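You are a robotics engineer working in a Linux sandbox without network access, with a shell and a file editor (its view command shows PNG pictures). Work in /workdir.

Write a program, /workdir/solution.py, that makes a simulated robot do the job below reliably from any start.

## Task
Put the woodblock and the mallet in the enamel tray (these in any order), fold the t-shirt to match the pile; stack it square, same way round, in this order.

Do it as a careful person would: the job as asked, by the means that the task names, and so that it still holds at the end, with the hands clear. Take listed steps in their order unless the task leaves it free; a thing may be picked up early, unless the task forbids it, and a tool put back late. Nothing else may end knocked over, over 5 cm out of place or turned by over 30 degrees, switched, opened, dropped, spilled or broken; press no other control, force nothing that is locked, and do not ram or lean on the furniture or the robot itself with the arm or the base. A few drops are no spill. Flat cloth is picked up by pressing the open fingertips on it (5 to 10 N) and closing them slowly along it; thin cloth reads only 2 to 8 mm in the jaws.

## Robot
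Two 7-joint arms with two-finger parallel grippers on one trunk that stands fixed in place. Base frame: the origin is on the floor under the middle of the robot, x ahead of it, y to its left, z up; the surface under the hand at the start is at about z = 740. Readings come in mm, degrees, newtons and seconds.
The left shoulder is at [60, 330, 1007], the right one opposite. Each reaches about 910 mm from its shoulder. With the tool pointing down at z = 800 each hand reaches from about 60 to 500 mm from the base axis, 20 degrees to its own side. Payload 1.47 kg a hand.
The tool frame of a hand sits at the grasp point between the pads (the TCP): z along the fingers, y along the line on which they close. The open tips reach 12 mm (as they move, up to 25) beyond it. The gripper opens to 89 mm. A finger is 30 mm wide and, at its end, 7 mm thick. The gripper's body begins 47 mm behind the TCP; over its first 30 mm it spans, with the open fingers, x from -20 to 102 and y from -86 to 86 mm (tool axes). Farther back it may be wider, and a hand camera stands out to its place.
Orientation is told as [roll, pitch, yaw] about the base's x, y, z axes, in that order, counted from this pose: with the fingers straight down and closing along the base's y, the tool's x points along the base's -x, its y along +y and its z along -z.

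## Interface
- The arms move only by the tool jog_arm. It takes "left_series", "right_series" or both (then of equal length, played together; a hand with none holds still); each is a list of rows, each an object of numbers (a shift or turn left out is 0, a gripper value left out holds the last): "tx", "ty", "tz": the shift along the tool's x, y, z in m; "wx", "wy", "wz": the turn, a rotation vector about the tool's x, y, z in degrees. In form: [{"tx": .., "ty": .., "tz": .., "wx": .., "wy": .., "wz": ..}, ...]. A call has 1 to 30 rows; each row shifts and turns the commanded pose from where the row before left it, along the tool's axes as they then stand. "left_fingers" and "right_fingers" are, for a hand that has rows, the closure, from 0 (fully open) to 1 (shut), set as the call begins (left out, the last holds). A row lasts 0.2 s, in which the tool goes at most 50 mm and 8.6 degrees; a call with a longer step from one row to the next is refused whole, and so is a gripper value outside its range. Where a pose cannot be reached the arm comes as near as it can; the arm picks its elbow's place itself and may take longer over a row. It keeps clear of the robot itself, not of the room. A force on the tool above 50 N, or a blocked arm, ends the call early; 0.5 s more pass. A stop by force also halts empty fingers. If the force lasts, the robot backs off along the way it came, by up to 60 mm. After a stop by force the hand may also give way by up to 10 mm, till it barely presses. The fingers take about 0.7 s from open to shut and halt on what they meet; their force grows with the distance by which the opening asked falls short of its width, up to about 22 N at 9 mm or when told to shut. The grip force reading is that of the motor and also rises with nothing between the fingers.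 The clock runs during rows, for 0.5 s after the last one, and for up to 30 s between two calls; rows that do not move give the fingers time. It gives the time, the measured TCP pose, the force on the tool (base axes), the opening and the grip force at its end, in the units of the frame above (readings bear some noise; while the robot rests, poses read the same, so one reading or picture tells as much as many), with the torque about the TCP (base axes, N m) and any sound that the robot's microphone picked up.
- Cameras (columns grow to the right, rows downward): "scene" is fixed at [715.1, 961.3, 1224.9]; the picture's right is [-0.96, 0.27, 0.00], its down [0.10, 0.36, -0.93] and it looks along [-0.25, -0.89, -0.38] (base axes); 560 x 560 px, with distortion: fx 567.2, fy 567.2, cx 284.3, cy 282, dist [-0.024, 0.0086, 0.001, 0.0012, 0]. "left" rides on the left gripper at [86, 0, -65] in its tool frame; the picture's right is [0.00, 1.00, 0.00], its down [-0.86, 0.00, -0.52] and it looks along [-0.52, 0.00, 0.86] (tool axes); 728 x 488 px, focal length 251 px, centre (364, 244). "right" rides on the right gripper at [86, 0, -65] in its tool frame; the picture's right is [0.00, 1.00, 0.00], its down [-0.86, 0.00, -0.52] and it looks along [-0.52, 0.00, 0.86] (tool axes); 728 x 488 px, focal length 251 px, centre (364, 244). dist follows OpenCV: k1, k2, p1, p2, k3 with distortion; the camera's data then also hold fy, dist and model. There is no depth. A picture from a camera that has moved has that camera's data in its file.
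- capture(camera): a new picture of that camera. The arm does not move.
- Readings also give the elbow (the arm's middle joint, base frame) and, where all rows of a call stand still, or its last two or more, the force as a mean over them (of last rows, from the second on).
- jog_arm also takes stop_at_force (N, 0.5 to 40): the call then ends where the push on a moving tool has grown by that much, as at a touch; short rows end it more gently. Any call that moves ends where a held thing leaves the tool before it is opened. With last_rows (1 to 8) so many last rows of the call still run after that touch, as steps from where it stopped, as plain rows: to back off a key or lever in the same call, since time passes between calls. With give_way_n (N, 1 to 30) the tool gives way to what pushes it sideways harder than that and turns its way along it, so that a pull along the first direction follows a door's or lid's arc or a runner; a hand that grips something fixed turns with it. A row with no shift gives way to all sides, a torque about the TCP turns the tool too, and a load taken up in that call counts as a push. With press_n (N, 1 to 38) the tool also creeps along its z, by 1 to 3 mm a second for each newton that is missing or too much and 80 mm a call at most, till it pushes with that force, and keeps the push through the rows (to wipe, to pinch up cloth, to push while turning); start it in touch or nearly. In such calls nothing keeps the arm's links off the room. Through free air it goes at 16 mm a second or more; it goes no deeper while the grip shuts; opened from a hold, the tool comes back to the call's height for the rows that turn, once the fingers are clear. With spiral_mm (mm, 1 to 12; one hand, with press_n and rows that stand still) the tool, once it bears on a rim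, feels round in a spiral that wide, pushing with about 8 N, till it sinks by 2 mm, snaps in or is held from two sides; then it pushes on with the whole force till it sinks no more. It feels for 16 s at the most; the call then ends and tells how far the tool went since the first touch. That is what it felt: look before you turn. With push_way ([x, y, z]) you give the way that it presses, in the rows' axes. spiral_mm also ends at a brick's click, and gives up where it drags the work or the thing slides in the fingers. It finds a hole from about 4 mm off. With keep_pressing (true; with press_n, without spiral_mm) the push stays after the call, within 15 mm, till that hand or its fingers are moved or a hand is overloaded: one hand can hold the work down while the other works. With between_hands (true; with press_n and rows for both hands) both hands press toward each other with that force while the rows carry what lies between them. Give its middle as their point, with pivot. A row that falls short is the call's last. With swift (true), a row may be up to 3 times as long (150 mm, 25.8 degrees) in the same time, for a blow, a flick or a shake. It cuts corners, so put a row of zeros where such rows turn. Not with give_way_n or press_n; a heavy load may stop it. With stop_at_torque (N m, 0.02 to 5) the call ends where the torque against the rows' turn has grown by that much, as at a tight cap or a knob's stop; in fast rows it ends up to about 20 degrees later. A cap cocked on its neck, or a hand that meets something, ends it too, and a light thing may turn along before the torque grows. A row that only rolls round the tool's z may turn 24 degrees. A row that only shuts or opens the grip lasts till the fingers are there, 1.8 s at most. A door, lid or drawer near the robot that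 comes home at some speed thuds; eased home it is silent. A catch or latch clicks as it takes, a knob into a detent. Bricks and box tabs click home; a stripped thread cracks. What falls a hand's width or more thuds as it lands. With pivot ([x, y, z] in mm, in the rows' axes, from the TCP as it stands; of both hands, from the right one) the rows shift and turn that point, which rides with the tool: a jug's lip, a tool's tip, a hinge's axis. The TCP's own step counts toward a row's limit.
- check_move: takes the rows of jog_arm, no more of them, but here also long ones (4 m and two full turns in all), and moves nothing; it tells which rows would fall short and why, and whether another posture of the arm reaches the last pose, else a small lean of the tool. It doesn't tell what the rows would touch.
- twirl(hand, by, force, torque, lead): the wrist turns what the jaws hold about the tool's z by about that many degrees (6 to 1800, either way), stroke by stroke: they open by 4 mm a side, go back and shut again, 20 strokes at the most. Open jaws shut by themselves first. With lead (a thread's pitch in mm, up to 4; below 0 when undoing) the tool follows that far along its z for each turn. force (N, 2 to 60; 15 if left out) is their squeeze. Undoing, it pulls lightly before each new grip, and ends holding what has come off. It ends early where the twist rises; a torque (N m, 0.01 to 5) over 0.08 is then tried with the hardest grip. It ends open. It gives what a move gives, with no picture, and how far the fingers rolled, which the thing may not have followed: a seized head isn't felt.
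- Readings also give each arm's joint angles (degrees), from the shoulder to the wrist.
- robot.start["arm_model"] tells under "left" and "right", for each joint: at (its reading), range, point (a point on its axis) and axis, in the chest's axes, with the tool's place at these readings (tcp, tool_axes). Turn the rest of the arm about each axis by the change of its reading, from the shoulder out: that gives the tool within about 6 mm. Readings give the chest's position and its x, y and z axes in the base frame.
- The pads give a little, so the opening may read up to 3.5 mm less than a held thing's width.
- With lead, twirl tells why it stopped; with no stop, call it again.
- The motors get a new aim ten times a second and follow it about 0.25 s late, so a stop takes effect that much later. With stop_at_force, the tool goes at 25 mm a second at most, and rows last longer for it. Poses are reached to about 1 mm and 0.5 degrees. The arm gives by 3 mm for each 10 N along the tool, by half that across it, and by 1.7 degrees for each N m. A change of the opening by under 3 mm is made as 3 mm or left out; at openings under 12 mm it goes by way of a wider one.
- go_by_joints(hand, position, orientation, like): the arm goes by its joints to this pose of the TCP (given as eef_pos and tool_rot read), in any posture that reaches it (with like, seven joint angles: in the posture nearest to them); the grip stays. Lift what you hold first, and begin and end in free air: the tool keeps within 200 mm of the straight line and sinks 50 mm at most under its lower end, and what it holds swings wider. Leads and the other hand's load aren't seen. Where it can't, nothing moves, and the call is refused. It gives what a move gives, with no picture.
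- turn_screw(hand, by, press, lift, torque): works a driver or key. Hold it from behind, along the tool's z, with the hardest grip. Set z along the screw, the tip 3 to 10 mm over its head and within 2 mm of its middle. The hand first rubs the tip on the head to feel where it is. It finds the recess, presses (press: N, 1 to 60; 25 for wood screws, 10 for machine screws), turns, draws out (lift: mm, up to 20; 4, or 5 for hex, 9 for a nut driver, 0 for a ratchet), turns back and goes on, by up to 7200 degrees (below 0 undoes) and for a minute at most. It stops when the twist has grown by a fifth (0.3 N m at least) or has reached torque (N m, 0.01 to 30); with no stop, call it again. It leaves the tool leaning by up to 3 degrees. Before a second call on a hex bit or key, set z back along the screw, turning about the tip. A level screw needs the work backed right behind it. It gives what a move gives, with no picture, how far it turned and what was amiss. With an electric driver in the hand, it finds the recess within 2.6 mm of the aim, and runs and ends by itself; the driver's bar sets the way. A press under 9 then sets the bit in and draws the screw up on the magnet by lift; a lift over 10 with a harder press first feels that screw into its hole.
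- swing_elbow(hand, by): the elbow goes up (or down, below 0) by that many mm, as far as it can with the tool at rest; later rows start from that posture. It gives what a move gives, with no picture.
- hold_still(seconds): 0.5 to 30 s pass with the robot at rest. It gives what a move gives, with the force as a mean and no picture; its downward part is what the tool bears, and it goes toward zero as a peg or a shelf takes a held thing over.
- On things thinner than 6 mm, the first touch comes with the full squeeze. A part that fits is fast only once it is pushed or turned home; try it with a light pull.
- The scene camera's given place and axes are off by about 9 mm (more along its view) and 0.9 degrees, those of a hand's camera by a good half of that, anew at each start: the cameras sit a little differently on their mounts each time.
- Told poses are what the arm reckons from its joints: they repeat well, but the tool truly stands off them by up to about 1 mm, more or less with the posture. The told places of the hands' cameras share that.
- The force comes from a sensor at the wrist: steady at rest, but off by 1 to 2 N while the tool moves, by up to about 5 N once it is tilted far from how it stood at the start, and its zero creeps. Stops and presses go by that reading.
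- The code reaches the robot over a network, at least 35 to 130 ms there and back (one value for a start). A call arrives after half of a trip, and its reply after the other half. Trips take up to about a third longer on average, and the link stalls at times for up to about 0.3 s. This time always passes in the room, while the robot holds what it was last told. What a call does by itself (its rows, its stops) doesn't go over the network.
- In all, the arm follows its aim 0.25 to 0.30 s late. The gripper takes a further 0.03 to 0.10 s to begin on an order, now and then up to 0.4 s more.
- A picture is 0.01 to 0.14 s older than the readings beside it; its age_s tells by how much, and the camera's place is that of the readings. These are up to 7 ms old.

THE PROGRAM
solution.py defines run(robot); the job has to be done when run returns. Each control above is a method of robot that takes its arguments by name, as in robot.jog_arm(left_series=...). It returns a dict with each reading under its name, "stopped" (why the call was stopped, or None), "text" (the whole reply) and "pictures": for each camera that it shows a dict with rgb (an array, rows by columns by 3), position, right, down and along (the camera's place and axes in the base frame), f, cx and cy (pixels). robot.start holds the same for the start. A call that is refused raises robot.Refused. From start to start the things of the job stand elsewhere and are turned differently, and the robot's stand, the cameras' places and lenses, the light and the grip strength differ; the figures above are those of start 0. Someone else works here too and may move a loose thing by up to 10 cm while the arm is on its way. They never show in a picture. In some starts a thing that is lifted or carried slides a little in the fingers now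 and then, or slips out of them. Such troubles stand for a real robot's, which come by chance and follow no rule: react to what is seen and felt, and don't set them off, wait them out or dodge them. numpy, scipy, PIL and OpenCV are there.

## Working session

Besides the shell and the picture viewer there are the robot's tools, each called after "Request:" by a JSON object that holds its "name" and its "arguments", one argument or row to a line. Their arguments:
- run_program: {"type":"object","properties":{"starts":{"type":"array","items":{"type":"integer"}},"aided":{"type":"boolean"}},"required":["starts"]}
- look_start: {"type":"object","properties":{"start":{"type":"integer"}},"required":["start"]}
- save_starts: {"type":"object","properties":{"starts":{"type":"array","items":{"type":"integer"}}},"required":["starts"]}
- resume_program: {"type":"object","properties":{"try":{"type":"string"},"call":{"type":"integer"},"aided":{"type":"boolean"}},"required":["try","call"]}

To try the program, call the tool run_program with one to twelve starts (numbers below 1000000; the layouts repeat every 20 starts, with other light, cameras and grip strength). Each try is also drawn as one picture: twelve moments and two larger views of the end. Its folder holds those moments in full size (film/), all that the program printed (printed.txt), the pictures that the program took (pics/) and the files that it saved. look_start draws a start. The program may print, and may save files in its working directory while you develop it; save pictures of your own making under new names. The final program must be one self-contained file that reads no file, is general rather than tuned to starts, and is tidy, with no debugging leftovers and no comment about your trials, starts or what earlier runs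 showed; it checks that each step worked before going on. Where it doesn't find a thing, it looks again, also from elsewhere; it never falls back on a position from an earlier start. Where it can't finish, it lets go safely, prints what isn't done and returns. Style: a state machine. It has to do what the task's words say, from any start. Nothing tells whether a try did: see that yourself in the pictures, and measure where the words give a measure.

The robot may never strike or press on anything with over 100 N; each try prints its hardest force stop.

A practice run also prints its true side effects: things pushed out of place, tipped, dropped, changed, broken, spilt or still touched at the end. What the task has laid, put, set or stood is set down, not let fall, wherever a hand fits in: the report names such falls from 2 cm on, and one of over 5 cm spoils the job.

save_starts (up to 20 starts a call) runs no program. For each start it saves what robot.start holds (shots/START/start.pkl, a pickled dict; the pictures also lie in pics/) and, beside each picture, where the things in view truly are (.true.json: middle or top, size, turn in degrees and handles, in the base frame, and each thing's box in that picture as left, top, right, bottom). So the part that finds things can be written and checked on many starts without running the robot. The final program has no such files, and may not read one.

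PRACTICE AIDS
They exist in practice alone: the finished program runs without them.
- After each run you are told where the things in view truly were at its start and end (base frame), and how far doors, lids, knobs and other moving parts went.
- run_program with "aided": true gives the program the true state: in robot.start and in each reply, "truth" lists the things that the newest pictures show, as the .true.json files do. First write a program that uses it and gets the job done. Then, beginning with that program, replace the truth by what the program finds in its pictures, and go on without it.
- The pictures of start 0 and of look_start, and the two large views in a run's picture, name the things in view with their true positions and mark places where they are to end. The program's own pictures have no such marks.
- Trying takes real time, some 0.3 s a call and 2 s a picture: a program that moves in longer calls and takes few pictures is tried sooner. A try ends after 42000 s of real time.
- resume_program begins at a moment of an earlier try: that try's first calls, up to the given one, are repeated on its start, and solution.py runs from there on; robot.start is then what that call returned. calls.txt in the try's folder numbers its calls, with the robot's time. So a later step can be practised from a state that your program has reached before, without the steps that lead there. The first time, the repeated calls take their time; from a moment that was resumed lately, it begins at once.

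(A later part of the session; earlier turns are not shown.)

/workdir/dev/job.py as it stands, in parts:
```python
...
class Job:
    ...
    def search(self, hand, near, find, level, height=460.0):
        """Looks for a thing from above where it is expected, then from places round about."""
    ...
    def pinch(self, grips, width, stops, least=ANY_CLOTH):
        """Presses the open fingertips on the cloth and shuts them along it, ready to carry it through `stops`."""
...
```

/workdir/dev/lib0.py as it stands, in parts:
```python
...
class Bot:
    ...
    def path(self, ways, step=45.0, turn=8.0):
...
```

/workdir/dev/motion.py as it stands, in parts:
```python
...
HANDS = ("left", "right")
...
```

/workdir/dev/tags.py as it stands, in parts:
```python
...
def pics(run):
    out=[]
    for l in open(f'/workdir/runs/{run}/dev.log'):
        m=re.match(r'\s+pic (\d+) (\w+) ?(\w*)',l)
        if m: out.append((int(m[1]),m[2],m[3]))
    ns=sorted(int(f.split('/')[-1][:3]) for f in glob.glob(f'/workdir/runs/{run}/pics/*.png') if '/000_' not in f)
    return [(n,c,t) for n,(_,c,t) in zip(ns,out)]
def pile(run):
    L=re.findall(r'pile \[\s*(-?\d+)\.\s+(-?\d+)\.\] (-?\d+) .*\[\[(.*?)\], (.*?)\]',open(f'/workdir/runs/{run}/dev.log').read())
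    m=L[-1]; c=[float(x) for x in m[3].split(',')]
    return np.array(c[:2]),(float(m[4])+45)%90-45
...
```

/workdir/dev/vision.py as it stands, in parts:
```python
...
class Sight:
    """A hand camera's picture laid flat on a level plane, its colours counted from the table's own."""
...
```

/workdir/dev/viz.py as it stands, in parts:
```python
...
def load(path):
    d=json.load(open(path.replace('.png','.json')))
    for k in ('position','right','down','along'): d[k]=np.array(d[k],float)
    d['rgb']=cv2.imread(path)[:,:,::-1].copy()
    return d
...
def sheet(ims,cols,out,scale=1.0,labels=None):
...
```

```bash
cd /workdir; sed -n 1,60p runs/011_start70/dev.log | cut -c1-330 | grep -v "like\|pic "; ls runs/011_start70 | head; cat dev/tl.py; cat dev/mock3.py | head -80
```

```text
layout 10
== survey
   error {'left': [-4.8, 1.3, 2.4], 'right': [-2.0, 3.6, 0.0]} edge 256.0 heap [507.  89.]
== check_tools
   tray [414. 515.] -6 {'name': 'tray', 'top': [415.0, 513.0, 744.0], 'size': [144.0, 234.0], 'yaw': -96.0} {'woodblock': ([350.0, 342.0], np.False_), 'mallet': ([576.0, 268.0], np.False_)}
== put_away
   tool woodblock [347. 339.] 104 [[347.0, 340.0, 765.0], 14.0]
[  119| 31.8] woodblock l:[347,339,766,104,0,0] F[0,0,0] w19.9 e[357,1303] r:[450,-201,1000,-180,0,0] F[0,0,0] w88.8 e[-317,1304]
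   STOP left [372 551 809 174   0   0] [365 481 809 128   0   0] stopped in row 11 (left hand): the held thing left the tool; the commanded pose is now the
== check_tools
   tray [414. 515.] -6 {'name': 'tray', 'top': [415.0, 513.0, 744.0], 'size': [144.0, 234.0], 'yaw': -96.0} {'woodblock': ([375.0, 484.0], np.False_), 'mallet': ([576.0, 268.0], np.False_)}
== put_away
   tool woodblock [374. 483.] 108 [[374.0, 487.0, 780.0], 20.0]
[  189| 52.6] woodblock l:[374,483,767,108,0,0] F[0,0,0] w55.2 e[349,1302] r:[450,-201,1000,-180,0,0] F[0,0,0] w88.8 e[-317,1304]
MISHAP the handle is not in the fingers
[  189| 52.6] mishap    l:[374,483,767,108,0,0] F[0,0,0] w55.2 e[349,1302] r:[450,-201,1000,-180,0,0] F[0,0,0] w88.8 e[-317,1304]
== check_tools
   tray [414. 515.] -6 {'name': 'tray', 'top': [415.0, 513.0, 744.0], 'size': [144.0, 234.0], 'yaw': -96.0} {'woodblock': ([373.0, 484.0], np.False_), 'mallet': ([575.0, 268.0], np.False_)}
== put_away
   tool woodblock [373. 484.] 106 [[373.0, 487.0, 780.0], 17.0]
[  248| 72.5] woodblock l:[373,483,767,106,0,0] F[0,0,0] w0.0 e[350,1302] r:[450,-201,1000,-180,0,0] F[0,0,0] w88.8 e[-317,1304]
MISHAP the handle is not in the fingers
[  248| 72.5] mishap    l:[373,483,767,106,0,0] F[0,0,0] w0.0 e[350,1302] r:[450,-201,1000,-180,0,0] F[0,0,0] w88.8 e[-317,1304]
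== check_tools
   tray [414. 517.] -6 {'name': 'tray', 'top': [415.0, 513.0, 744.0], 'size': [144.0, 234.0], 'yaw': -96.0} {'woodblock': ([430.0, 524.0], np.True_), 'mallet': ([575.0, 268.0], np.False_)}
== put_away
   tool mallet [579. 264.] 43 [[578.0, 265.0, 760.0], -46.0]
[  308| 93.5] mallet    l:[591,275,743,223,0,0] F[0,0,0] w19.9 e[308,1239] r:[450,-201,1000,-180,0,0] F[0,0,0] w88.8 e[-317,1304]
   STOP left [433 547 741 174   0   0] [433 547 768 174   0   0] stopped in row 7 (left hand): the force on the tool changed by as much as was asked; the c
[  337|100.2] set       l:[434,547,769,174,0,0] F[0,0,1] w19.9 e[371,1285] r:[450,-201,1000,-180,0,0] F[0,0,0] w88.8 e[-317,1304]
   STOP left [433 547 741 174   0   0] [434 547 768 174   0   0] stopped in row 3 (left hand): the force on the tool changed by as much as was asked; the c
[  342|101.3] set       l:[434,547,769,174,0,0] F[-1,0,1] w19.9 e[371,1285] r:[450,-201,1000,-180,0,0] F[0,0,0] w88.8 e[-317,1304]
   STOP left [591 275 741 223   0   0] [589 274 743 222   0   0] stopped in row 12 (left hand): the force on the tool changed by as much as was asked; the 
[  374|109.3] set       l:[589,274,744,222,0,0] F[0,0,0] w19.9 e[308,1240] r:[450,-201,1000,-180,0,0] F[0,0,0] w88.8 e[-317,1304]
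== check_tools
   tray [417. 569.] -6 {'name': 'tray', 'top': [416.0, 566.0, 744.0], 'size': [144.0, 234.0], 'yaw': -95.0} {'woodblock': ([409.0, 593.0], np.True_), 'mallet': ([574.0, 266.0], np.False_)}
== put_away
   tool mallet [578. 261.] 42 [[577.0, 263.0, 760.0], -47.0]
[  437|128.1] mallet    l:[590,272,744,222,0,0] F[0,0,0] w19.9 e[308,1239] r:[450,-201,1000,-180,0,0] F[0,0,0] w88.8 e[-317,1304]
   STOP left [430 535 741 174   0   0] [429 535 764 174   0   0] stopped in row 8 (left hand): the force on the tool changed by as much as was asked; the c
[  467|135.1] set       l:[429,534,763,174,0,0] F[0,0,-1] w19.9 e[368,1286] r:[450,-201,1000,-180,0,0] F[0,0,0] w88.8 e[-317,1304]
   STOP left [429 535 741 174   0   0] [430 534 760 174   0   0] stopped in row 3 (left hand): the force on the tool changed by as much as was asked; the c
[  473|136.3] set       l:[429,534,760,174,0,0] F[0,0,0] w19.9 e[368,1285] r:[450,-201,1000,-180,0,0] F[0,0,0] w88.8 e[-317,1304]
   STOP left [589 272 741 222   0   0] [588 273 744 222   0   0] stopped in row 12 (left hand): the force on the tool changed by as much as was asked; the 
calls.txt
dev.log
film
film.png
pics
printed.txt
solution.py
"""tl.py RUN first count: tool-stage pictures"""
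import sys; sys.path.insert(0,'/workdir/dev')
from tags import *
T=[];L=[]
for spec in sys.argv[1:]:
    r,a,b=spec.split(':')
    for n,c,t in [p for p in pics(r) if p[1]=='left' and p[2] in('check_tools','put_away')][int(a):int(b)]:
        d=load(f'/workdir/runs/{r}/pics/{n:03d}_{c}.png'); x,y=d['position'][:2]
        im=ortho(d,260,660,200,680,1.35,760); T.append(np.clip(im*(235/np.percentile(im,99)),0,255).astype(np.uint8)); L.append(f'{r[9:]}:{n} {t}')
sheet(T,4,'/tmp/seq.png',labels=L)
"""Scripted flat world + simulated arms: catches Python errors, reach, wall and arm-arm clearance."""
import sys; sys.path.insert(0,'/workdir/dev')
from mock2 import *
import mock2
def fk(m,q):
    R=np.eye(3); t=np.array([0,0,1007.]); P=[];A=[]
    for a,p,ax,x in zip(m['at'],m['point'],m['axis'],q):
        p=R@p+t; ax=R@ax; ax=ax/np.linalg.norm(ax); P.append(p); A.append(ax)
        r=cv2.Rodrigues(ax*np.radians(x-a))[0]; R=r@R; t=r@(t-p)+p
    return R@m['tcp']+t, R@np.array(m['tool_axes']).T, np.array(P), np.array(A)
def seg(a,b,r,n=5): return [(*(a+(b-a)*t),r) for t in np.linspace(0,1,n)]
class Mock3(Mock):
    def __init__(s,n):
        try: super().__init__(n)
        except KeyError: raise
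        if 'folded yellow t-shirt' not in s.T: s.T['folded yellow t-shirt']=dict(name='folded yellow t-shirt',centre=[520,-455,771],yaw=5)
        s.q={h:np.array(s.start[h+'_joint angles'],float) for h in s.p}; s.m=s.start['arm_model']
        hy=s.T['yellow t-shirt']['centre'][1]-(26 if n in (4,5,8,10,15,18) else 0); s.wall=hy-575
        s.state='';s.worst={}; s.stop=None
    def note(s,k,v,info=''):
        d=s.worst.setdefault(s.state,{})
        if k not in d or v<d[k][0]: d[k]=(v,info)
    def body(s,h):
        p,R,P,A=fk(s.m[h],s.q[h]); x,y,z=R.T; tip=p+25*z; sg=1 if h=='left' else -1
        out=A[3]*np.sign(A[3]@s.ax0[h]) if False else A[3]*s.sgn[h]
        arm=seg(P[1],P[3],60)+seg(P[3],P[3]+90*out,60,3)+seg(P[3],P[4],50,7)+seg(P[4],P[6],50,3)
        w=s.w[h]/2+14
        grip=seg(P[6],tip-110*z,45,4)+seg(tip-92*z-w*y,tip-92*z+w*y,26)+seg(tip-130*z-30*y,tip-130*z+30*y,36,3)
        cam=seg(p+86*x-70*z-28*y,p+86*x-70*z+28*y,20,3)
        fing=seg(tip-10*z+s.w[h]/2*y,tip-60*z+w*y,12,3)+seg(tip-10*z-s.w[h]/2*y,tip-60*z-w*y,12,3)
        return np.array(arm),np.array(grip+cam),np.array(fing)
    @property
    def sgn(s):
        return {h:np.sign(s.m[h]['axis'][3][1])*(1 if h=='left' else -1) for h in s.p}
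    def audit(s):
        B={h:s.body(h) for h in s.p}; a,b=(np.vstack(B[h]) for h in s.p)
        d=np.linalg.norm(a[:,None,:3]-b[:,:3],axis=2)-a[:,None,3]-b[:,3]
        info=lambda h: np.round(s.p[h]).astype(int).tolist()
        s.note('gap',d.min(),(np.unravel_index(d.argmin(),d.shape),info('left'),info('right')))
        s.note('wall',(b[:,1]-b[:,3]).min()-s.wall,(int((b[:,1]-b[:,3]).argmin()),info('right')))
        s.note('elbow',fk(s.m['right'],s.q['right'])[2][3][1]-s.wall-153,info('right'))
        for h in s.p:
            s.note('table',(B[h][1][:,2]-B[h][1][:,3]).min()-740,(h,info(h)))
            lim=np.array(s.m[h]['range']); mg=np.minimum(s.q[h]-lim[:,0],lim[:,1]-s.q[h]); s.note('joint',mg.min(),(h,int(mg.argmin())+1,info(h)))
    def step(s,h):
        lim=np.array(s.m[h]['range']); q=s.q[h]
        for _ in range(4):
            p,R,P,A=fk(s.m[h],q); J=np.vstack([np.cross(A,p-P).T/1000,A.T]); e=np.r_[(s.p[h]-p)/1000,cv2.Rodrigues(s.R[h]@R.T)[0].ravel()]
            q=np.clip(q+np.degrees(J.T@np.linalg.solve(J@J.T+1e-5*np.eye(6),e)),lim[:,0],lim[:,1])
        s.q[h]=q; p,R,P,A=fk(s.m[h],q)
        s.note('short',-np.linalg.norm(p-s.p[h])-np.degrees(np.linalg.norm(cv2.Rodrigues(s.R[h]@R.T)[0])),(h,np.round(s.p[h]).tolist()))
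        s.note('j4',q[3]-22,(h,np.round(s.p[h]).tolist()))
    def jog_arm(s,**k):
        n0=len(s.trace); r=super().jog_arm(**k); new=s.trace[n0:]
        by={h:[t for t in new if t[1]==h] for h in s.p}
        for i in range(max(map(len,by.values()))):
            for h in s.p:
                if by[h]: s.p[h],s.R[h]=by[h][i][2],by[h][i][3]; s.step(h)
            s.audit()
        if TRACE and s.state==TRACE: print('   ',[(np.round(s.p[h]).astype(int).tolist(),np.round(s.q[h]).astype(int).tolist(),np.round(fk(s.m[h],s.q[h])[2][3]).astype(int).tolist()) for h in s.p])
        return r
    def go_by_joints(s,hand,position,orientation,like):
        q0=s.q[hand].copy(); s.calls+=1
        for t in np.linspace(0,1,7)[1:]:
            s.q[hand]=q0+(np.array(like)-q0)*t; s.p[hand]=fk(s.m[hand],s.q[hand])[0]; st=s.state; s.state+='/J'; s.audit(); s.state=st
        s.p[hand]=np.array(position); s.R[hand]=Rot.from_euler('xyz',orientation,degrees=True).as_matrix()@D; s.step(hand)
        s.t+=3; return s.reply()
    def check_move(s,**k): return {'text':'every row is in reach'}
    def reply(s):
        r=super().reply()
        for h in s.p:
            z=s.R[h][:,2]; tilt=np.abs(s.R[h][2]); w=s.w[h]
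            low=s.p[h][2]+25*z[2]-(tilt[0]*15+tilt[1]*(w/2+5)-tilt[2]*(55-np.sqrt(55**2-max(0,w/2-8)**2)))
            r[h+'_wrist_force']=[0,0,max(0,(744-low)*1.2)]
            if hasattr(s,'q'): r[h+'_joint angles']=s.q[h].tolist(); r[h+'_elbow']=fk(s.m[h],s.q[h])[2][3].tolist()
        return r
LIM=dict(gap=25,wall=25,elbow=-999,table=15,joint=6,short=-2,j4=0)
def test(n,override=None):
    G={}; exec(open('/workdir/solution.py').read(),G); G['log']=lambda *a: print(*a) if VERB or str(a[0]).startswith('MISHAP') else None
    m=Mock3(n); J=G['Job']; A=n not in (4,5,8,10,15,18)
```

```bash
cd /workdir; ls shots | head -30; python3 - <<'E'
import json,glob
f=sorted(glob.glob('/workdir/shots/10/pics/*left*.true.json'))[0]
for t in json.load(open(f)): print(t)
E
grep -h "woodblock \|mallet  \|\] set" runs/011_start{62,71,73,74,89}/dev.log | grep "^\[" | cut -c1-90
```

```text
0
1
10
11
12
13
14
15
16
17
18
19
2
3
4
5
6
7
8
9
time_s
things
[  100| 33.0] woodblock l:[328,212,767,227,0,0] F[0,0,0] w20.0 e[332,1304] r:[450,-332,100
[  130| 40.3] set       l:[399,422,771,176,0,0] F[0,1,0] w20.0 e[348,1302] r:[450,-332,100
[  182| 59.6] mallet    l:[594,215,744,148,0,0] F[0,0,0] w20.0 e[293,1233] r:[450,-332,100
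[  207| 67.3] set       l:[426,357,748,176,0,0] F[0,1,0] w20.0 e[334,1296] r:[450,-332,100
[  120| 35.9] woodblock l:[286,292,771,229,-9,2] F[-1,-2,6] w19.8 e[313,1300] r:[450,-225,
[  152| 43.5] set       l:[416,523,775,176,0,0] F[0,0,-1] w19.8 e[363,1294] r:[450,-225,10
[  207| 61.0] mallet    l:[430,276,743,232,0,0] F[0,0,0] w19.8 e[322,1293] r:[450,-225,100
[  235| 68.9] set       l:[473,454,747,176,0,0] F[0,0,0] w19.8 e[362,1280] r:[450,-225,100
[  102| 32.0] woodblock l:[380,238,767,239,0,0] F[0,0,0] w20.0 e[319,1303] r:[450,-276,100
[  135| 39.3] set       l:[422,505,771,192,0,0] F[0,0,0] w20.0 e[358,1294] r:[450,-276,100
[  188| 57.3] mallet    l:[493,245,744,258,0,0] F[0,0,1] w20.0 e[315,1275] r:[450,-276,100
[  210| 64.1] set       l:[463,448,760,192,0,0] F[0,0,0] w20.3 e[359,1287] r:[450,-276,100
[  215| 65.4] set       l:[463,449,757,192,0,0] F[0,0,1] w20.3 e[359,1286] r:[450,-276,100
[  281| 86.4] mallet    l:[481,430,743,174,0,0] F[0,0,0] w20.0 e[360,1278] r:[450,-276,100
[  302| 91.6] set       l:[454,516,747,184,0,0] F[1,0,1] w20.0 e[378,1278] r:[450,-276,100
[  116| 35.5] woodblock l:[396,182,767,168,0,0] F[0,0,0] w20.1 e[307,1299] r:[450,-392,100
[  142| 41.4] set       l:[472,408,771,174,0,0] F[0,0,0] w20.1 e[327,1289] r:[450,-392,100
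[  195| 59.1] mallet    l:[645,158,743,243,0,0] F[0,0,0] w20.4 e[254,1193] r:[450,-392,100
[  231| 67.1] set       l:[494,343,747,174,0,0] F[0,0,0] w20.4 e[326,1279] r:[450,-392,100
[  116| 32.5] woodblock l:[404,242,766,238,0,0] F[0,0,0] w20.0 e[318,1301] r:[450,-332,100
[  150| 40.5] set       l:[444,462,770,166,0,0] F[0,0,0] w20.0 e[349,1293] r:[450,-332,100
[  258| 76.6] mallet    l:[645,224,744,209,0,0] F[1,0,0] w20.5 e[285,1205] r:[450,-334,100
[  282| 84.1] set       l:[490,384,748,166,0,0] F[0,0,0] w20.5 e[338,1279] r:[450,-334,100
```

```bash
cd /workdir; ls shots/10 shots/10/*; python3 - <<'E'
import json,glob
f=sorted(glob.glob('/workdir/shots/10/**/*.true.json',recursive=True))
d=json.load(open(f[0]))
print(f[0]); print(str(d)[:1500])
E
python3 dev/tl.py 011_start70:0:8 011_start73:0:8
```

```text
shots/10/start.pkl

shots/10:
pics
start.pkl

shots/10/pics:
000_left.json
000_left.png
000_left.true.json
000_right.json
000_right.png
000_right.true.json
000_scene.json
000_scene.png
000_scene.true.json
/workdir/shots/10/pics/000_left.true.json
{'time_s': 0.0, 'things': [{'name': 'woodblock', 'centre': [347.0, 340.0, 765.0], 'size': [54.0, 80.0, 50.0], 'yaw': 14.0, 'tilt': 0, 'foot_top_z': [740.0, 790.0], 'box': [365, 120, 423, 171]}, {'name': 'tray', 'top': [415.0, 513.0, 744.0], 'size': [144.0, 234.0], 'yaw': -96.0}, {'name': 'mallet', 'centre': [578.0, 264.0, 760.0], 'size': [50.0, 154.0, 40.0], 'yaw': -46.0, 'tilt': 0, 'foot_top_z': [740.0, 780.0], 'box': [319, 241, 385, 300]}, {'name': 'yellow t-shirt', 'centre': [492.0, 83.0, 771.0], 'corners': [[391.0, 132.0, 744.0], [542.0, -36.0, 750.0], [592.0, 37.0, 742.0], [422.0, 179.0, 747.0]], 'top_z': 849.0, 'own_corners': [[415.0, 76.0, 741.0], [487.0, 86.0, 741.0], [543.0, -18.0, 741.0], [438.0, 158.0, 741.0]],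 'lies_open': 0.2, 'neck': [577.0, 59.0, 745.0], 'box': [193, 175, 300, 282]}, {'name': 'folded yellow t-shirt', 'centre': [438.0, -318.0, 771.0], 'size': [189.0, 229.0, 21.0], 'yaw': -69.0, 'tilt': 0, 'foot_top_z': [761.0, 782.0], 'box': [0, 162, 85, 269]}, {'name': 'folded yellow t-shirt', 'centre': [447.0, -310.0, 750.0], 'size': [189.0, 229.0, 21.0], 'yaw': -72.0, 'tilt': 0, 'foot_top_z': [738.0, 762.0], 'box': [0, 137, 101, 264]}, {'name': 'enamel tray', 'centre': [415.0, 513.0, 752.0], 'size': [150.0, 240.0, 25.0], 'yaw': -96.0, 'tilt': 0, 'foot_top_z': [740.0, 765.0], 'box': [435, 102, 575, 253]}]}
```

View /tmp/seq.png

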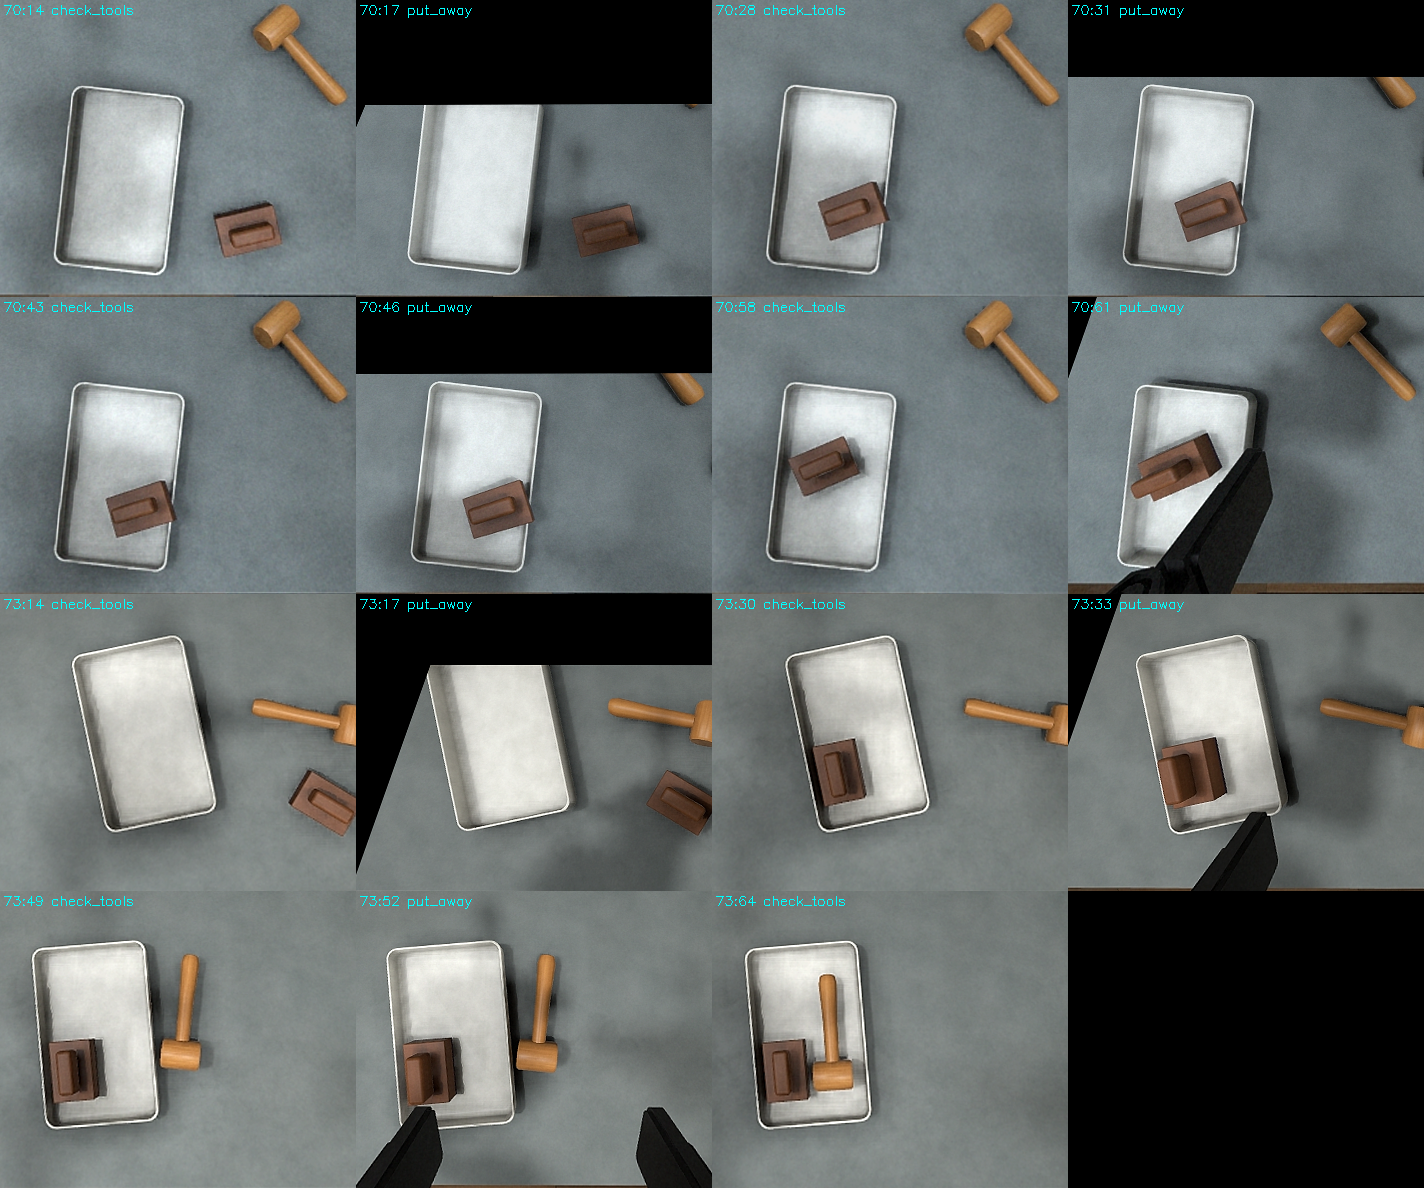

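```bash
cd /workdir; python3 dev/res.py 011; python3 dev/tags.py 011 95,97,74,79 sides:-1,close:0,close:-1,end,s.end size=290
```

```text
62 half 4.1/3.7 T 10.0/8.1 | u -111 116 L 100 94 93 92 R -93 -94 -94 -94 fold -101 -111 sh 108 102 | est 1,-2,0 yaw 11 top 814
011_start70 no end {}
71 half 4.5/3.5 T 8.0/7.7 | u -113 119 L 89 89 89 90 R -101 -101 -93 -90 fold -108 -107 sh 101 110 | est 1,-1,0 yaw -2 top 818
73 half 2.9/4.3 T 9.3/8.1 | u -115 115 L 101 97 99 98 R -98 -102 -99 -95 fold -108 -110 sh 98 103 | est 0,-1,1 yaw -4 top 816
74 half 2.4/3.6 7.1/4.8 T 7.1/9.5 | u -116 115 L 93 92 91 83 R -96 -99 -100 -100 fold -102 -115 sh 89 102 | est -1,1,-1 yaw 5 top 817
76 half 4.8/3.5 T 8.8/9.5 | u -115 115 L 109 106 105 101 R -86 -91 -98 -88 fold -101 -115 sh 105 99 | est 1,1,-2 yaw 3 top 816
78 half 5.2/6.6 T 7.7/7.7 | u -113 117 L 92 91 88 86 R -100 -100 -95 -91 fold -107 -109 sh 101 107 | est -1,1,0 yaw 11 top 820
79 half 5.2/4.4 T 8.1/8.1 | u -124 119 L 105 102 102 101 R -96 -98 -91 -85 fold -116 -121 sh 112 107 | est -1,-0,-1 yaw -13 top 818
86 half 6.4/2.8 T 8.0/8.4 | u -114 117 L 95 93 94 92 R -99 -100 -97 -94 fold -109 -111 sh 101 107 | est 0,-2,1 yaw -1 top 817
89 half 5.2/3.2 T 8.0/8.0 | u -119 116 L 107 102 105 106 R -89 -91 -88 -84 fold -107 -119 sh 101 103 | est 0,3,-1 yaw 1 top 818
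95 half 6.7/7.2 T 8.3/8.8 | u -129 127 L 114 111 110 107 R -117 -113 -108 -93 fold -121 -127 sh 112 114 | est -1,2,0 yaw 23 top 820
97 half 3.4/4.6 T 7.2/8.0 | u -118 113 L 97 96 93 86 R -89 -97 -106 -109 fold -106 -117 sh 88 102 | est -2,1,-1 yaw 16 top 824
```

View /tmp/seq.png

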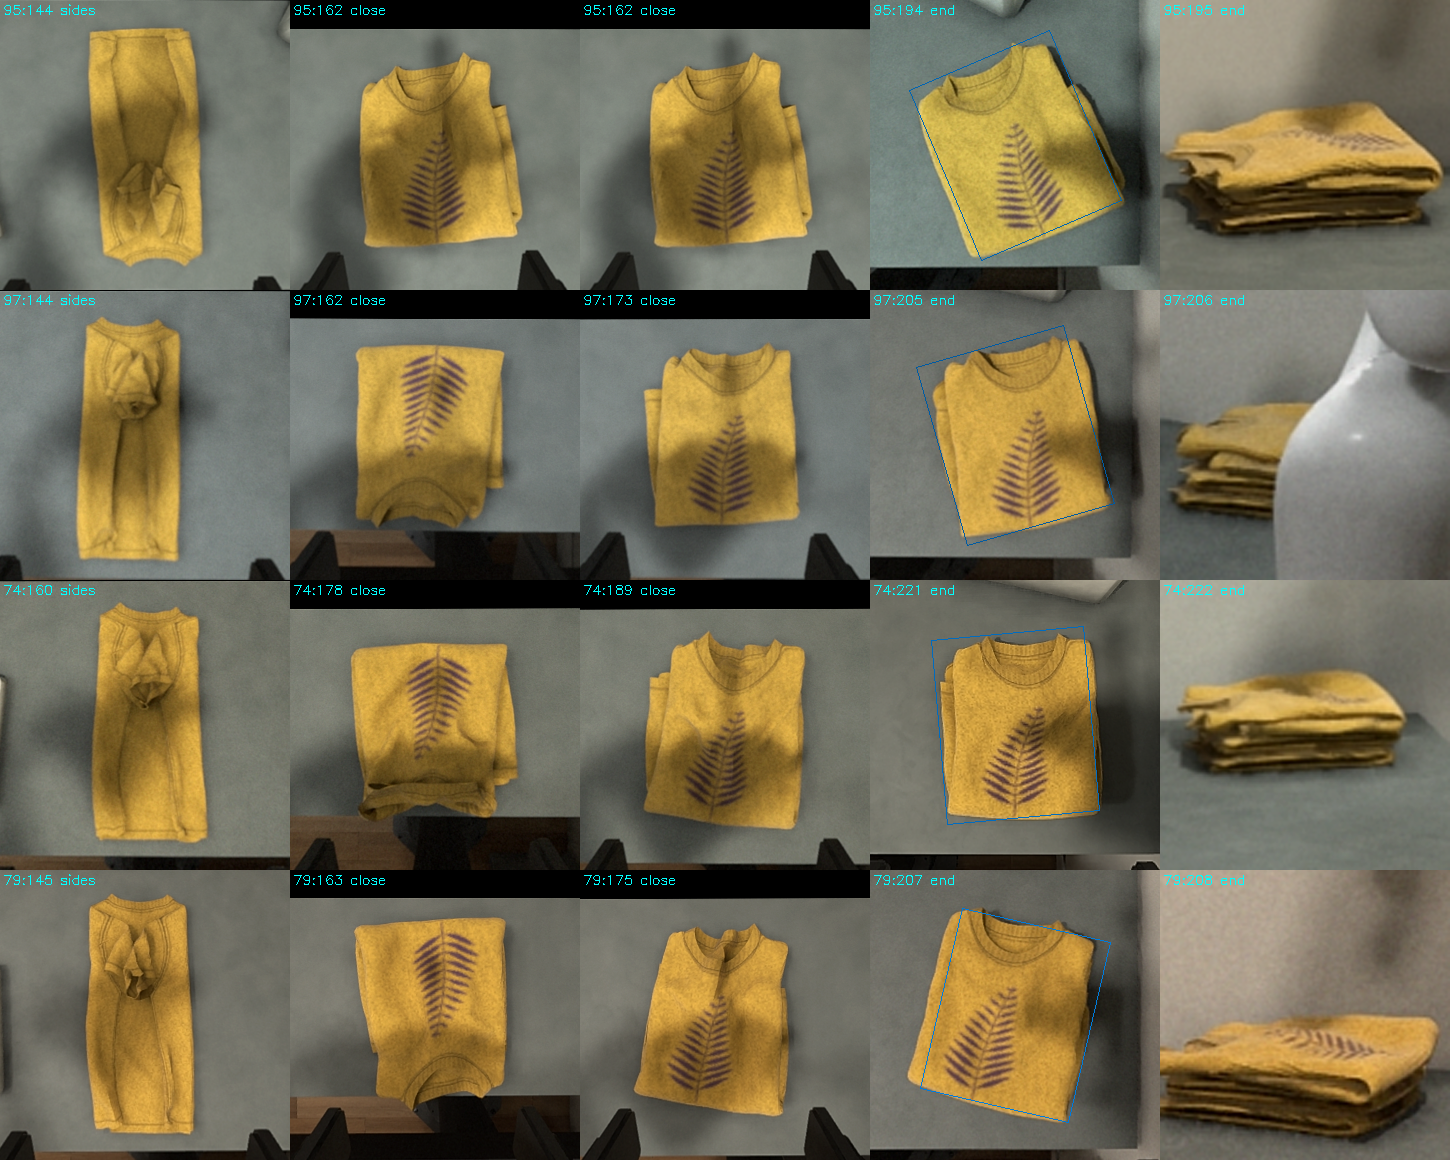

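```bash
cd /workdir; cat > dev/half.py <<'E'
"""half.py ROUND..: what moved in the half fold (truth)"""
import sys,re,glob,numpy as np
for rd in sys.argv[1:]:
  for run in sorted(glob.glob(f'/workdir/runs/{rd}_start*'),key=lambda r:int(r.split('start')[1])):
    L=open(run+'/dev.log').read()
    if '== check_packet' not in L: continue
    a,b=L.split('== check_packet',1)
    o0=np.array(eval(re.findall(r'truth (?:sides|inspect) own (\S+)',a)[-1]),float); o1=np.array(eval(re.findall(r'truth packet own (\S+)',b)[0]),float)
    m=re.findall(r'frame \w+ \[\s*(-?\d+)\.\s+(-?\d+)\.\] (-?[\d.]+)',a)[-1]; O=np.array([float(m[0]),float(m[1])]); t=np.radians(float(m[2])); R=np.array([[np.cos(t),-np.sin(t)],[np.sin(t),np.cos(t)]])
    h=re.findall(r'half top.*middle (\S+) half (\S+) goal (\S+) hem_half (\S+)',a)[-1]
    w=re.findall(r' w([\d.]+)',re.findall(r'\] pinch.*',a)[-1])
    p0=(o0[:,:2]-O)@R; p1=(o1[:,:2]-O)@R; hem=np.argsort(p0[:4,0])[:2]; hem=hem[np.argsort(-p0[hem,1])]
    lv=re.findall(r'levels (\[.*?\])',a)
    print(run.split('start')[1],f'dir {float(m[2]):4.0f} mid {h[0]:>3} half {h[1]} goal {h[2]:>3} hh {h[3]:>3}',w,'hem d',(p1-p0)[hem].round().astype(int).tolist(),'neck v',round(p0[4,1]),'->',round(p1[4,1]),'u',round(p1[4,0]),lv[-1:] )
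E
python3 dev/half.py 010 011
```

```text
60 dir    2 mid  -1 half 64 goal  -3 hh  87 ['4.0', '1.9'] hem d [[10, -19], [16, 0]] neck v 1 -> -1 u -11 []
61 dir    3 mid   2 half 70 goal  -5 hh  89 ['4.4', '2.3'] hem d [[15, -11], [20, 3]] neck v -2 -> -21 u -33 []
63 dir    2 mid  -3 half 71 goal -12 hh  89 ['6.4', '2.8'] hem d [[14, 4], [13, 2]] neck v 1 -> -12 u -27 []
64 dir -179 mid  -2 half 66 goal   6 hh  88 ['5.5', '5.1'] hem d [[17, 1], [13, -2]] neck v -3 -> 4 u 6 []
65 dir  179 mid  -4 half 67 goal  -8 hh  92 ['3.2', '4.4'] hem d [[13, 0], [13, 6]] neck v 0 -> -4 u -40 []
66 dir    2 mid   0 half 72 goal   5 hh  80 ['5.7', '2.1'] hem d [[4, -5], [5, -22]] neck v -4 -> -28 u -13 []
67 dir    2 mid  -5 half 59 goal  -3 hh  91 ['7.2', '4.0'] hem d [[11, -9], [23, -10]] neck v 1 -> 4 u -34 []
68 dir -180 mid  -5 half 69 goal -15 hh  84 ['4.0', '6.8'] hem d [[15, -7], [12, 4]] neck v -3 -> -16 u -42 []
69 dir    0 mid   1 half 65 goal   2 hh  89 ['4.8', '1.9'] hem d [[10, -11], [4, 1]] neck v 1 -> -27 u -39 []
72 dir    2 mid  -3 half 64 goal  -4 hh  89 ['2.8', '2.8'] hem d [[17, -10], [19, 11]] neck v 1 -> -1 u -46 []
75 dir  178 mid  -5 half 66 goal  -3 hh  83 ['3.6', '4.8'] hem d [[14, -2], [13, 7]] neck v -2 -> -2 u -58 []
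77 dir    3 mid   1 half 63 goal   6 hh  98 ['6.5', '3.1'] hem d [[19, 3], [23, 1]] neck v 2 -> 5 u -22 []
62 dir    0 mid   1 half 70 goal  -3 hh  85 ['4.1', '3.7'] hem d [[15, -5], [18, 14]] neck v -1 -> -3 u -25 ['[395. 394.]']
71 dir    1 mid  -2 half 63 goal   6 hh  90 ['4.5', '3.5'] hem d [[16, -2], [18, 3]] neck v 1 -> 6 u -35 ['[402. 395.]']
73 dir    1 mid  -1 half 65 goal  -1 hh  92 ['2.9', '4.3'] hem d [[5, -8], [15, 3]] neck v 1 -> 0 u -18 ['[399. 390.]']
74 dir    1 mid  -0 half 66 goal   3 hh 101 ['7.1', '4.8'] hem d [[12, -13], [10, -4]] neck v 1 -> 10 u 28 ['[396. 385.]']
76 dir    1 mid  -4 half 67 goal   1 hh  90 ['4.8', '3.5'] hem d [[21, 8], [16, 21]] neck v 1 -> 10 u -20 ['[403. 391.]']
78 dir -179 mid  -3 half 67 goal  -3 hh  94 ['5.2', '6.6'] hem d [[11, -5], [15, 0]] neck v -3 -> -4 u -46 ['[393. 390.]']
79 dir    1 mid   5 half 66 goal  -2 hh  92 ['5.2', '4.4'] hem d [[16, -4], [18, -1]] neck v 0 -> -17 u -43 ['[397. 397.]']
86 dir    2 mid   2 half 70 goal   7 hh  88 ['6.4', '2.8'] hem d [[15, -11], [17, -3]] neck v 0 -> 2 u -32 ['[395. 390.]']
89 dir    1 mid   3 half 70 goal -11 hh  92 ['5.2', '3.2'] hem d [[12, -1], [14, 3]] neck v 2 -> -21 u -30 ['[401. 393.]']
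95 dir -177 mid  -6 half 67 goal  -9 hh  94 ['6.7', '7.2'] hem d [[8, 2], [10, -2]] neck v 0 -> -4 u -47 ['[397. 389.]']
97 dir    0 mid  -6 half 61 goal   4 hh  91 ['3.4', '4.6'] hem d [[14, -9], [18, 1]] neck v 4 -> 16 u -26 ['[404. 394.]']
```

```bash
cd /workdir; grep -h "error\|end \|pile \|packet\|stack" runs/011_start95/dev.log | grep -v pic | cut -c1-250; cat > /tmp/m.py <<'E'
import sys,re; sys.path.insert(0,'/workdir/dev')
from viz import *
from tags import pics,pile
exec(open('/workdir/dev/motion.py').read()); exec(open('/workdir/dev/vision.py').read())
r='011_start95'; L=open(f'/workdir/runs/{r}/dev.log').read(); e=eval(re.search(r'error (\{.*\})',L)[1])['right']
T=[]
for tag,z in(('pile',780),('end',800)):
  n=[p for p in pics(r) if p[1]=='right' and p[2]==tag][-1][0]
  S=Sight(load(f'/workdir/runs/{r}/pics/{n:03d}_right.png'),np.array(e),z); c,a=pile(r)
  i,j=int((1000-c[0])/2),int((860-c[1])/2); sl=np.s_[i-100:i+100,j-100:j+100]
  im=np.dstack([S.yellow*200,S.wood*200,np.clip(128+S.blue*100,0,255)]).astype(np.uint8)[sl]; T.append(cv2.resize(im,(400,400),interpolation=0))
sheet(T,2,'/tmp/seq.png')
E
python3 /tmp/m.py
```

```text
   error {'left': [-0.1, -4.1, -6.9], 'right': [2.6, 5.9, -28.1]} edge 254.0 heap [503.  47.]
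   pile [ 425. -359.] 24 234x197 [[426.0, -361.0, 771.0], -67.0]
== check_packet
   truth packet own [[713,152,746],[711,59,745],[695,63,745],[686,135,747],[774,108,742]] top 782.0 rect [[544,197],[561,1],[774,35],[751,191]]
   packet [664. 105.] 6 L 240 fill 0.86 [[102,100,101,100,96,93,85],[-96,-101,-102,-102,-99,-96,-80]]
== stack
   pile [ 424. -360.] 23 233x197 [[426.0, -361.0, 771.0], -67.0]
   stack top 120 level 52 middle -2 side 95 half 70 width 62
== check_stack
   truth end own [[458,-296,791],[476,-399,788],[459,-394,787],[430,-329,787],[524,-323,783]] top 820.0 rect [[288,-304],[356,-493],[554,-398],[488,-241]]
   end [-130.  130. -119.  113.] fill 0.86
```

View /tmp/seq.png

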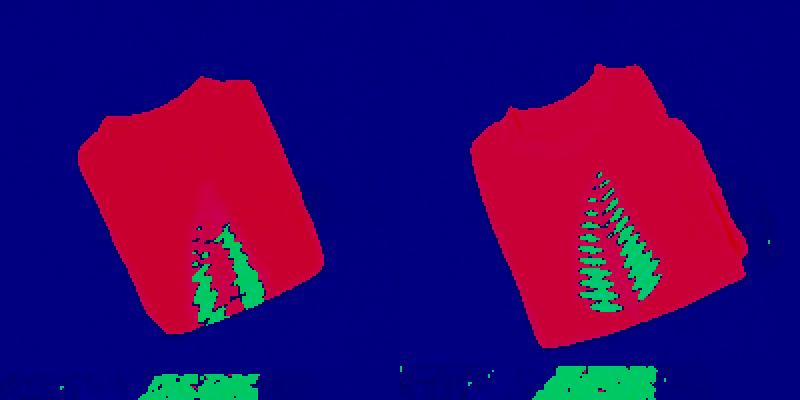

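```bash
cd /workdir; cat > /tmp/m.py <<'E'
import sys,re,glob; sys.path.insert(0,'/workdir/dev')
from viz import *
from tags import pics,pile
exec(open('/workdir/dev/motion.py').read()); exec(open('/workdir/dev/vision.py').read())
T=[]
for run in sorted(glob.glob('/workdir/runs/01[01]_start*')):
    r=run.split('/')[-1]; L=open(run+'/dev.log').read(); e=eval(re.search(r'error (\{.*\})',L)[1])
    out=[]
    for h in HANDS:
        P=[load(f'{run}/pics/{n:03d}_{c}.png') for n,c,t in pics(r) if c==h and t=='survey'][:2]
        light = np.max([p["rgb"].max(2) / np.median(p["rgb"].max(2)) for p in P], 0); f,cx,cy=(P[0][k] for k in('f','cx','cy'))
        dark = cv2.blur(light, (3, 9))[int(cy + 0.3 * f):int(cy + 0.55 * f)] < 0.5
        g=(dark[:, int(cx):].argmax(1) + dark[:, int(cx)::-1].argmax(1))/f
        out.append(f'{e[h][2]:6.1f} min {g.min():.2f} med {np.median(g):.2f} f {f:.0f}')
        if r=='011_start95' and h=='right': T+= [np.asarray(p['rgb'])[200:] for p in P]+[np.dstack([(cv2.blur(light,(3,9))<0.5)*255]*3).astype(np.uint8)[200:]]
    print(r[9:],*out,re.findall(r'pile \[.*?\] \S+ (\S+)',L)[:1],re.findall(r'shirt area.*, (\d+), (\d+)\)',L)[-1:])
cv2.imwrite('/tmp/seq.png',cv2.resize(np.vstack(T)[...,::-1],None,fx=.8,fy=.8))
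E
python3 /tmp/m.py
```

```text
60    5.2 min 0.82 med 0.86 f 251    0.0 min 0.00 med 0.56 f 251 ['225x190'] [('307', '426')]
61    0.1 min 0.79 med 0.81 f 251    0.0 min 0.00 med 0.56 f 251 ['208x176'] [('302', '430')]
63    1.3 min 0.79 med 0.83 f 251    0.0 min 0.50 med 0.64 f 251 ['211x179'] [('302', '424')]
64    3.6 min 0.81 med 0.85 f 251    0.0 min 0.00 med 0.65 f 251 ['218x184'] [('298', '431')]
65   -2.4 min 0.77 med 0.80 f 251    0.0 min 0.60 med 0.63 f 251 ['221x187'] [('302', '426')]
66   -2.4 min 0.77 med 0.80 f 251   -6.2 min 0.75 med 0.85 f 251 ['224x186'] [('302', '420')]
67  -12.5 min 0.71 med 0.74 f 251  -22.8 min 0.66 med 0.82 f 251 ['228x194'] [('301', '423')]
68    6.8 min 0.83 med 0.87 f 251    0.0 min 0.40 med 0.78 f 251 ['213x181'] [('307', '425')]
69   -3.6 min 0.76 med 0.80 f 251    0.0 min 0.37 med 0.57 f 251 ['212x178'] [('305', '421')]
72   -2.4 min 0.77 med 0.80 f 251    0.0 min 0.55 med 0.66 f 251 ['217x182'] [('303', '423')]
75    6.8 min 0.83 med 0.87 f 251   -5.6 min 0.75 med 0.90 f 251 ['225x191'] [('305', '423')]
77    4.1 min 0.81 med 0.85 f 251  -10.4 min 0.72 med 0.77 f 251 ['216x183'] [('305', '429')]
62    0.7 min 0.79 med 0.83 f 251    0.0 min 0.60 med 0.81 f 251 ['216x183'] [('307', '426')]
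70    2.4 min 0.80 med 0.83 f 251    0.0 min 0.00 med 0.60 f 251 [] []
71    3.0 min 0.81 med 0.84 f 251    0.0 min 0.46 med 0.71 f 251 ['217x182'] [('299', '424')]
73    4.7 min 0.82 med 0.85 f 251    0.0 min 0.49 med 0.87 f 251 ['220x188'] [('304', '424')]
74    1.3 min 0.79 med 0.83 f 251    0.0 min 0.00 med 0.61 f 251 ['212x179'] [('304', '424')]
76   -5.6 min 0.75 med 0.78 f 251    0.0 min 0.61 med 0.66 f 251 ['216x182'] [('301', '423')]
78    5.2 min 0.82 med 0.85 f 251    0.0 min 0.52 med 0.67 f 251 ['214x180'] [('298', '432')]
79   -8.9 min 0.73 med 0.77 f 251    0.0 min 0.00 med 0.76 f 251 ['222x189'] [('302', '429')]
86    0.1 min 0.79 med 0.82 f 251    0.0 min 0.63 med 0.81 f 251 ['218x180'] [('295', '426')]
89  -12.5 min 0.71 med 0.74 f 251    0.0 min 0.43 med 0.73 f 251 ['214x182'] [('300', '431')]
95   -6.9 min 0.74 med 0.77 f 251  -28.1 min 0.63 med 0.80 f 251 ['234x197'] [('307', '423')]
97   -2.4 min 0.77 med 0.80 f 251    0.0 min 0.57 med 0.60 f 251 ['218x184'] [('304', '423')]
```

View /tmp/seq.png

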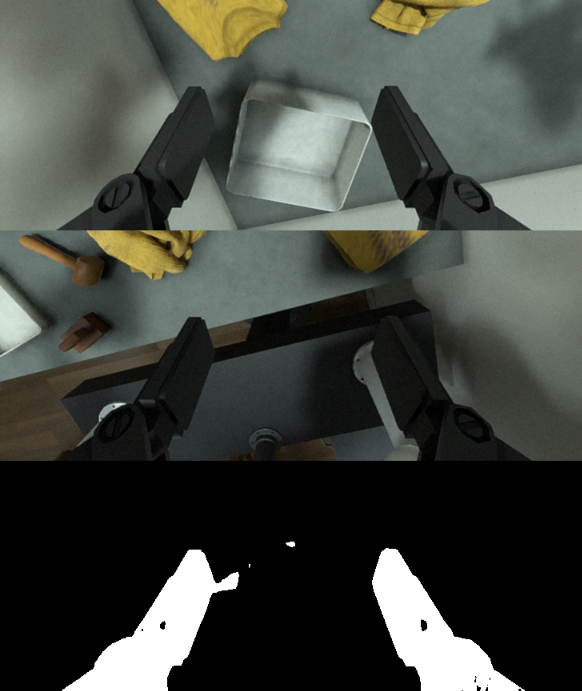

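```bash
cd /workdir; cat > /tmp/m.py <<'E'
import sys,re,glob; sys.path.insert(0,'/workdir/dev')
from viz import *
from tags import pics,pile
HANDS=('left','right')
R={}
for run in sorted(glob.glob('/workdir/runs/01[01]_start*')):
    r=run.split('/')[-1]; L=open(run+'/dev.log').read(); e=eval(re.search(r'error (\{.*\})',L)[1])
    out=[]
    for h in HANDS:
        P=[load(f'{run}/pics/{n:03d}_{c}.png') for n,c,t in pics(r) if c==h and t=='survey'][:2]
        light = np.max([p["rgb"].max(2) / np.median(p["rgb"].max(2)) for p in P], 0); f,cx,cy=(P[0][k] for k in('f','cx','cy'))
        B=cv2.blur(light, (3, 9))[int(cy + 0.3 * f):int(cy + 0.55 * f)]
        for th in (0.5,0.4,0.33):
            dark=B<th
            g=(dark[:, int(cx):].argmax(1) + dark[:, int(cx)::-1].argmax(1))/f
            out.append(f'{118*(1-0.785/max(g.min(),.3)):5.0f}')
        out.append(f'(dark {np.percentile(B,3):.2f}) |')
    pl=re.findall(r'pile \[.*?\] \S+ (\d+)x(\d+)',L)
    if pl: s=(int(pl[0][0])+int(pl[0][1]))/398; out.append(f'pile says {e["right"][2]+(s-1)*360:.0f}')
    print(r[9:],*out)
E
python3 /tmp/m.py
```

```text
60     5     6     7 (dark 0.23) |  -191   -48    14 (dark 0.27) | pile says 15
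61     0     1     1 (dark 0.25) |  -191  -191  -191 (dark 0.25) | pile says -13
63     1     2     2 (dark 0.24) |   -68   -66  -110 (dark 0.24) | pile says -7
64     4     4  -105 (dark 0.24) |  -191  -110   -99 (dark 0.25) | pile says 4
65    -2    -2    -1 (dark 0.27) |   -36     8    22 (dark 0.27) | pile says 9
66    -2    -2    -2 (dark 0.26) |    -6     6     7 (dark 0.28) | pile says 5
67   -13   -12   -11 (dark 0.26) |   -23     5  -112 (dark 0.28) | pile says -1
68     7     7     8 (dark 0.25) |  -112  -108   -88 (dark 0.26) | pile says -4
69    -4    -3    -3 (dark 0.25) |  -129  -112  -159 (dark 0.26) | pile says -7
72    -2    -2    -1 (dark 0.26) |   -49   -46   -84 (dark 0.26) | pile says 1
75     7     7     8 (dark 0.26) |    -6    -5   -79 (dark 0.25) | pile says 11
77     4     5     5 (dark 0.27) |   -10    -9  -152 (dark 0.31) | pile says -9
62     1     1     1 (dark 0.23) |   -37     0  -110 (dark 0.25) | pile says 1
70     2     2     2 (dark 0.26) |  -191  -112  -117 (dark 0.26) |
71     3     4     4 (dark 0.24) |   -84   -38   -16 (dark 0.27) | pile says 1
73     5     5     5 (dark 0.22) |   -69  -191  -191 (dark 0.29) | pile says 9
74     1     2     3 (dark 0.25) |  -191   -89   -81 (dark 0.25) | pile says -6
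76    -6    -5    -4 (dark 0.27) |   -33    -1  -135 (dark 0.29) | pile says 0
78     5     5     6 (dark 0.26) |   -59    -4  -114 (dark 0.28) | pile says -4
79    -9    -9    -8 (dark 0.24) |  -191  -103   -93 (dark 0.26) | pile says 12
86     0     0     1 (dark 0.24) |   -30   -21   -81 (dark 0.27) | pile says 0
89   -13   -12    -8 (dark 0.25) |   -99   -88  -110 (dark 0.25) | pile says -2
95    -7    -6    -6 (dark 0.27) |   -28   -19  -108 (dark 0.29) | pile says 2
97    -2    -2    -1 (dark 0.25) |   -44     4  -105 (dark 0.29) | pile says 4
```

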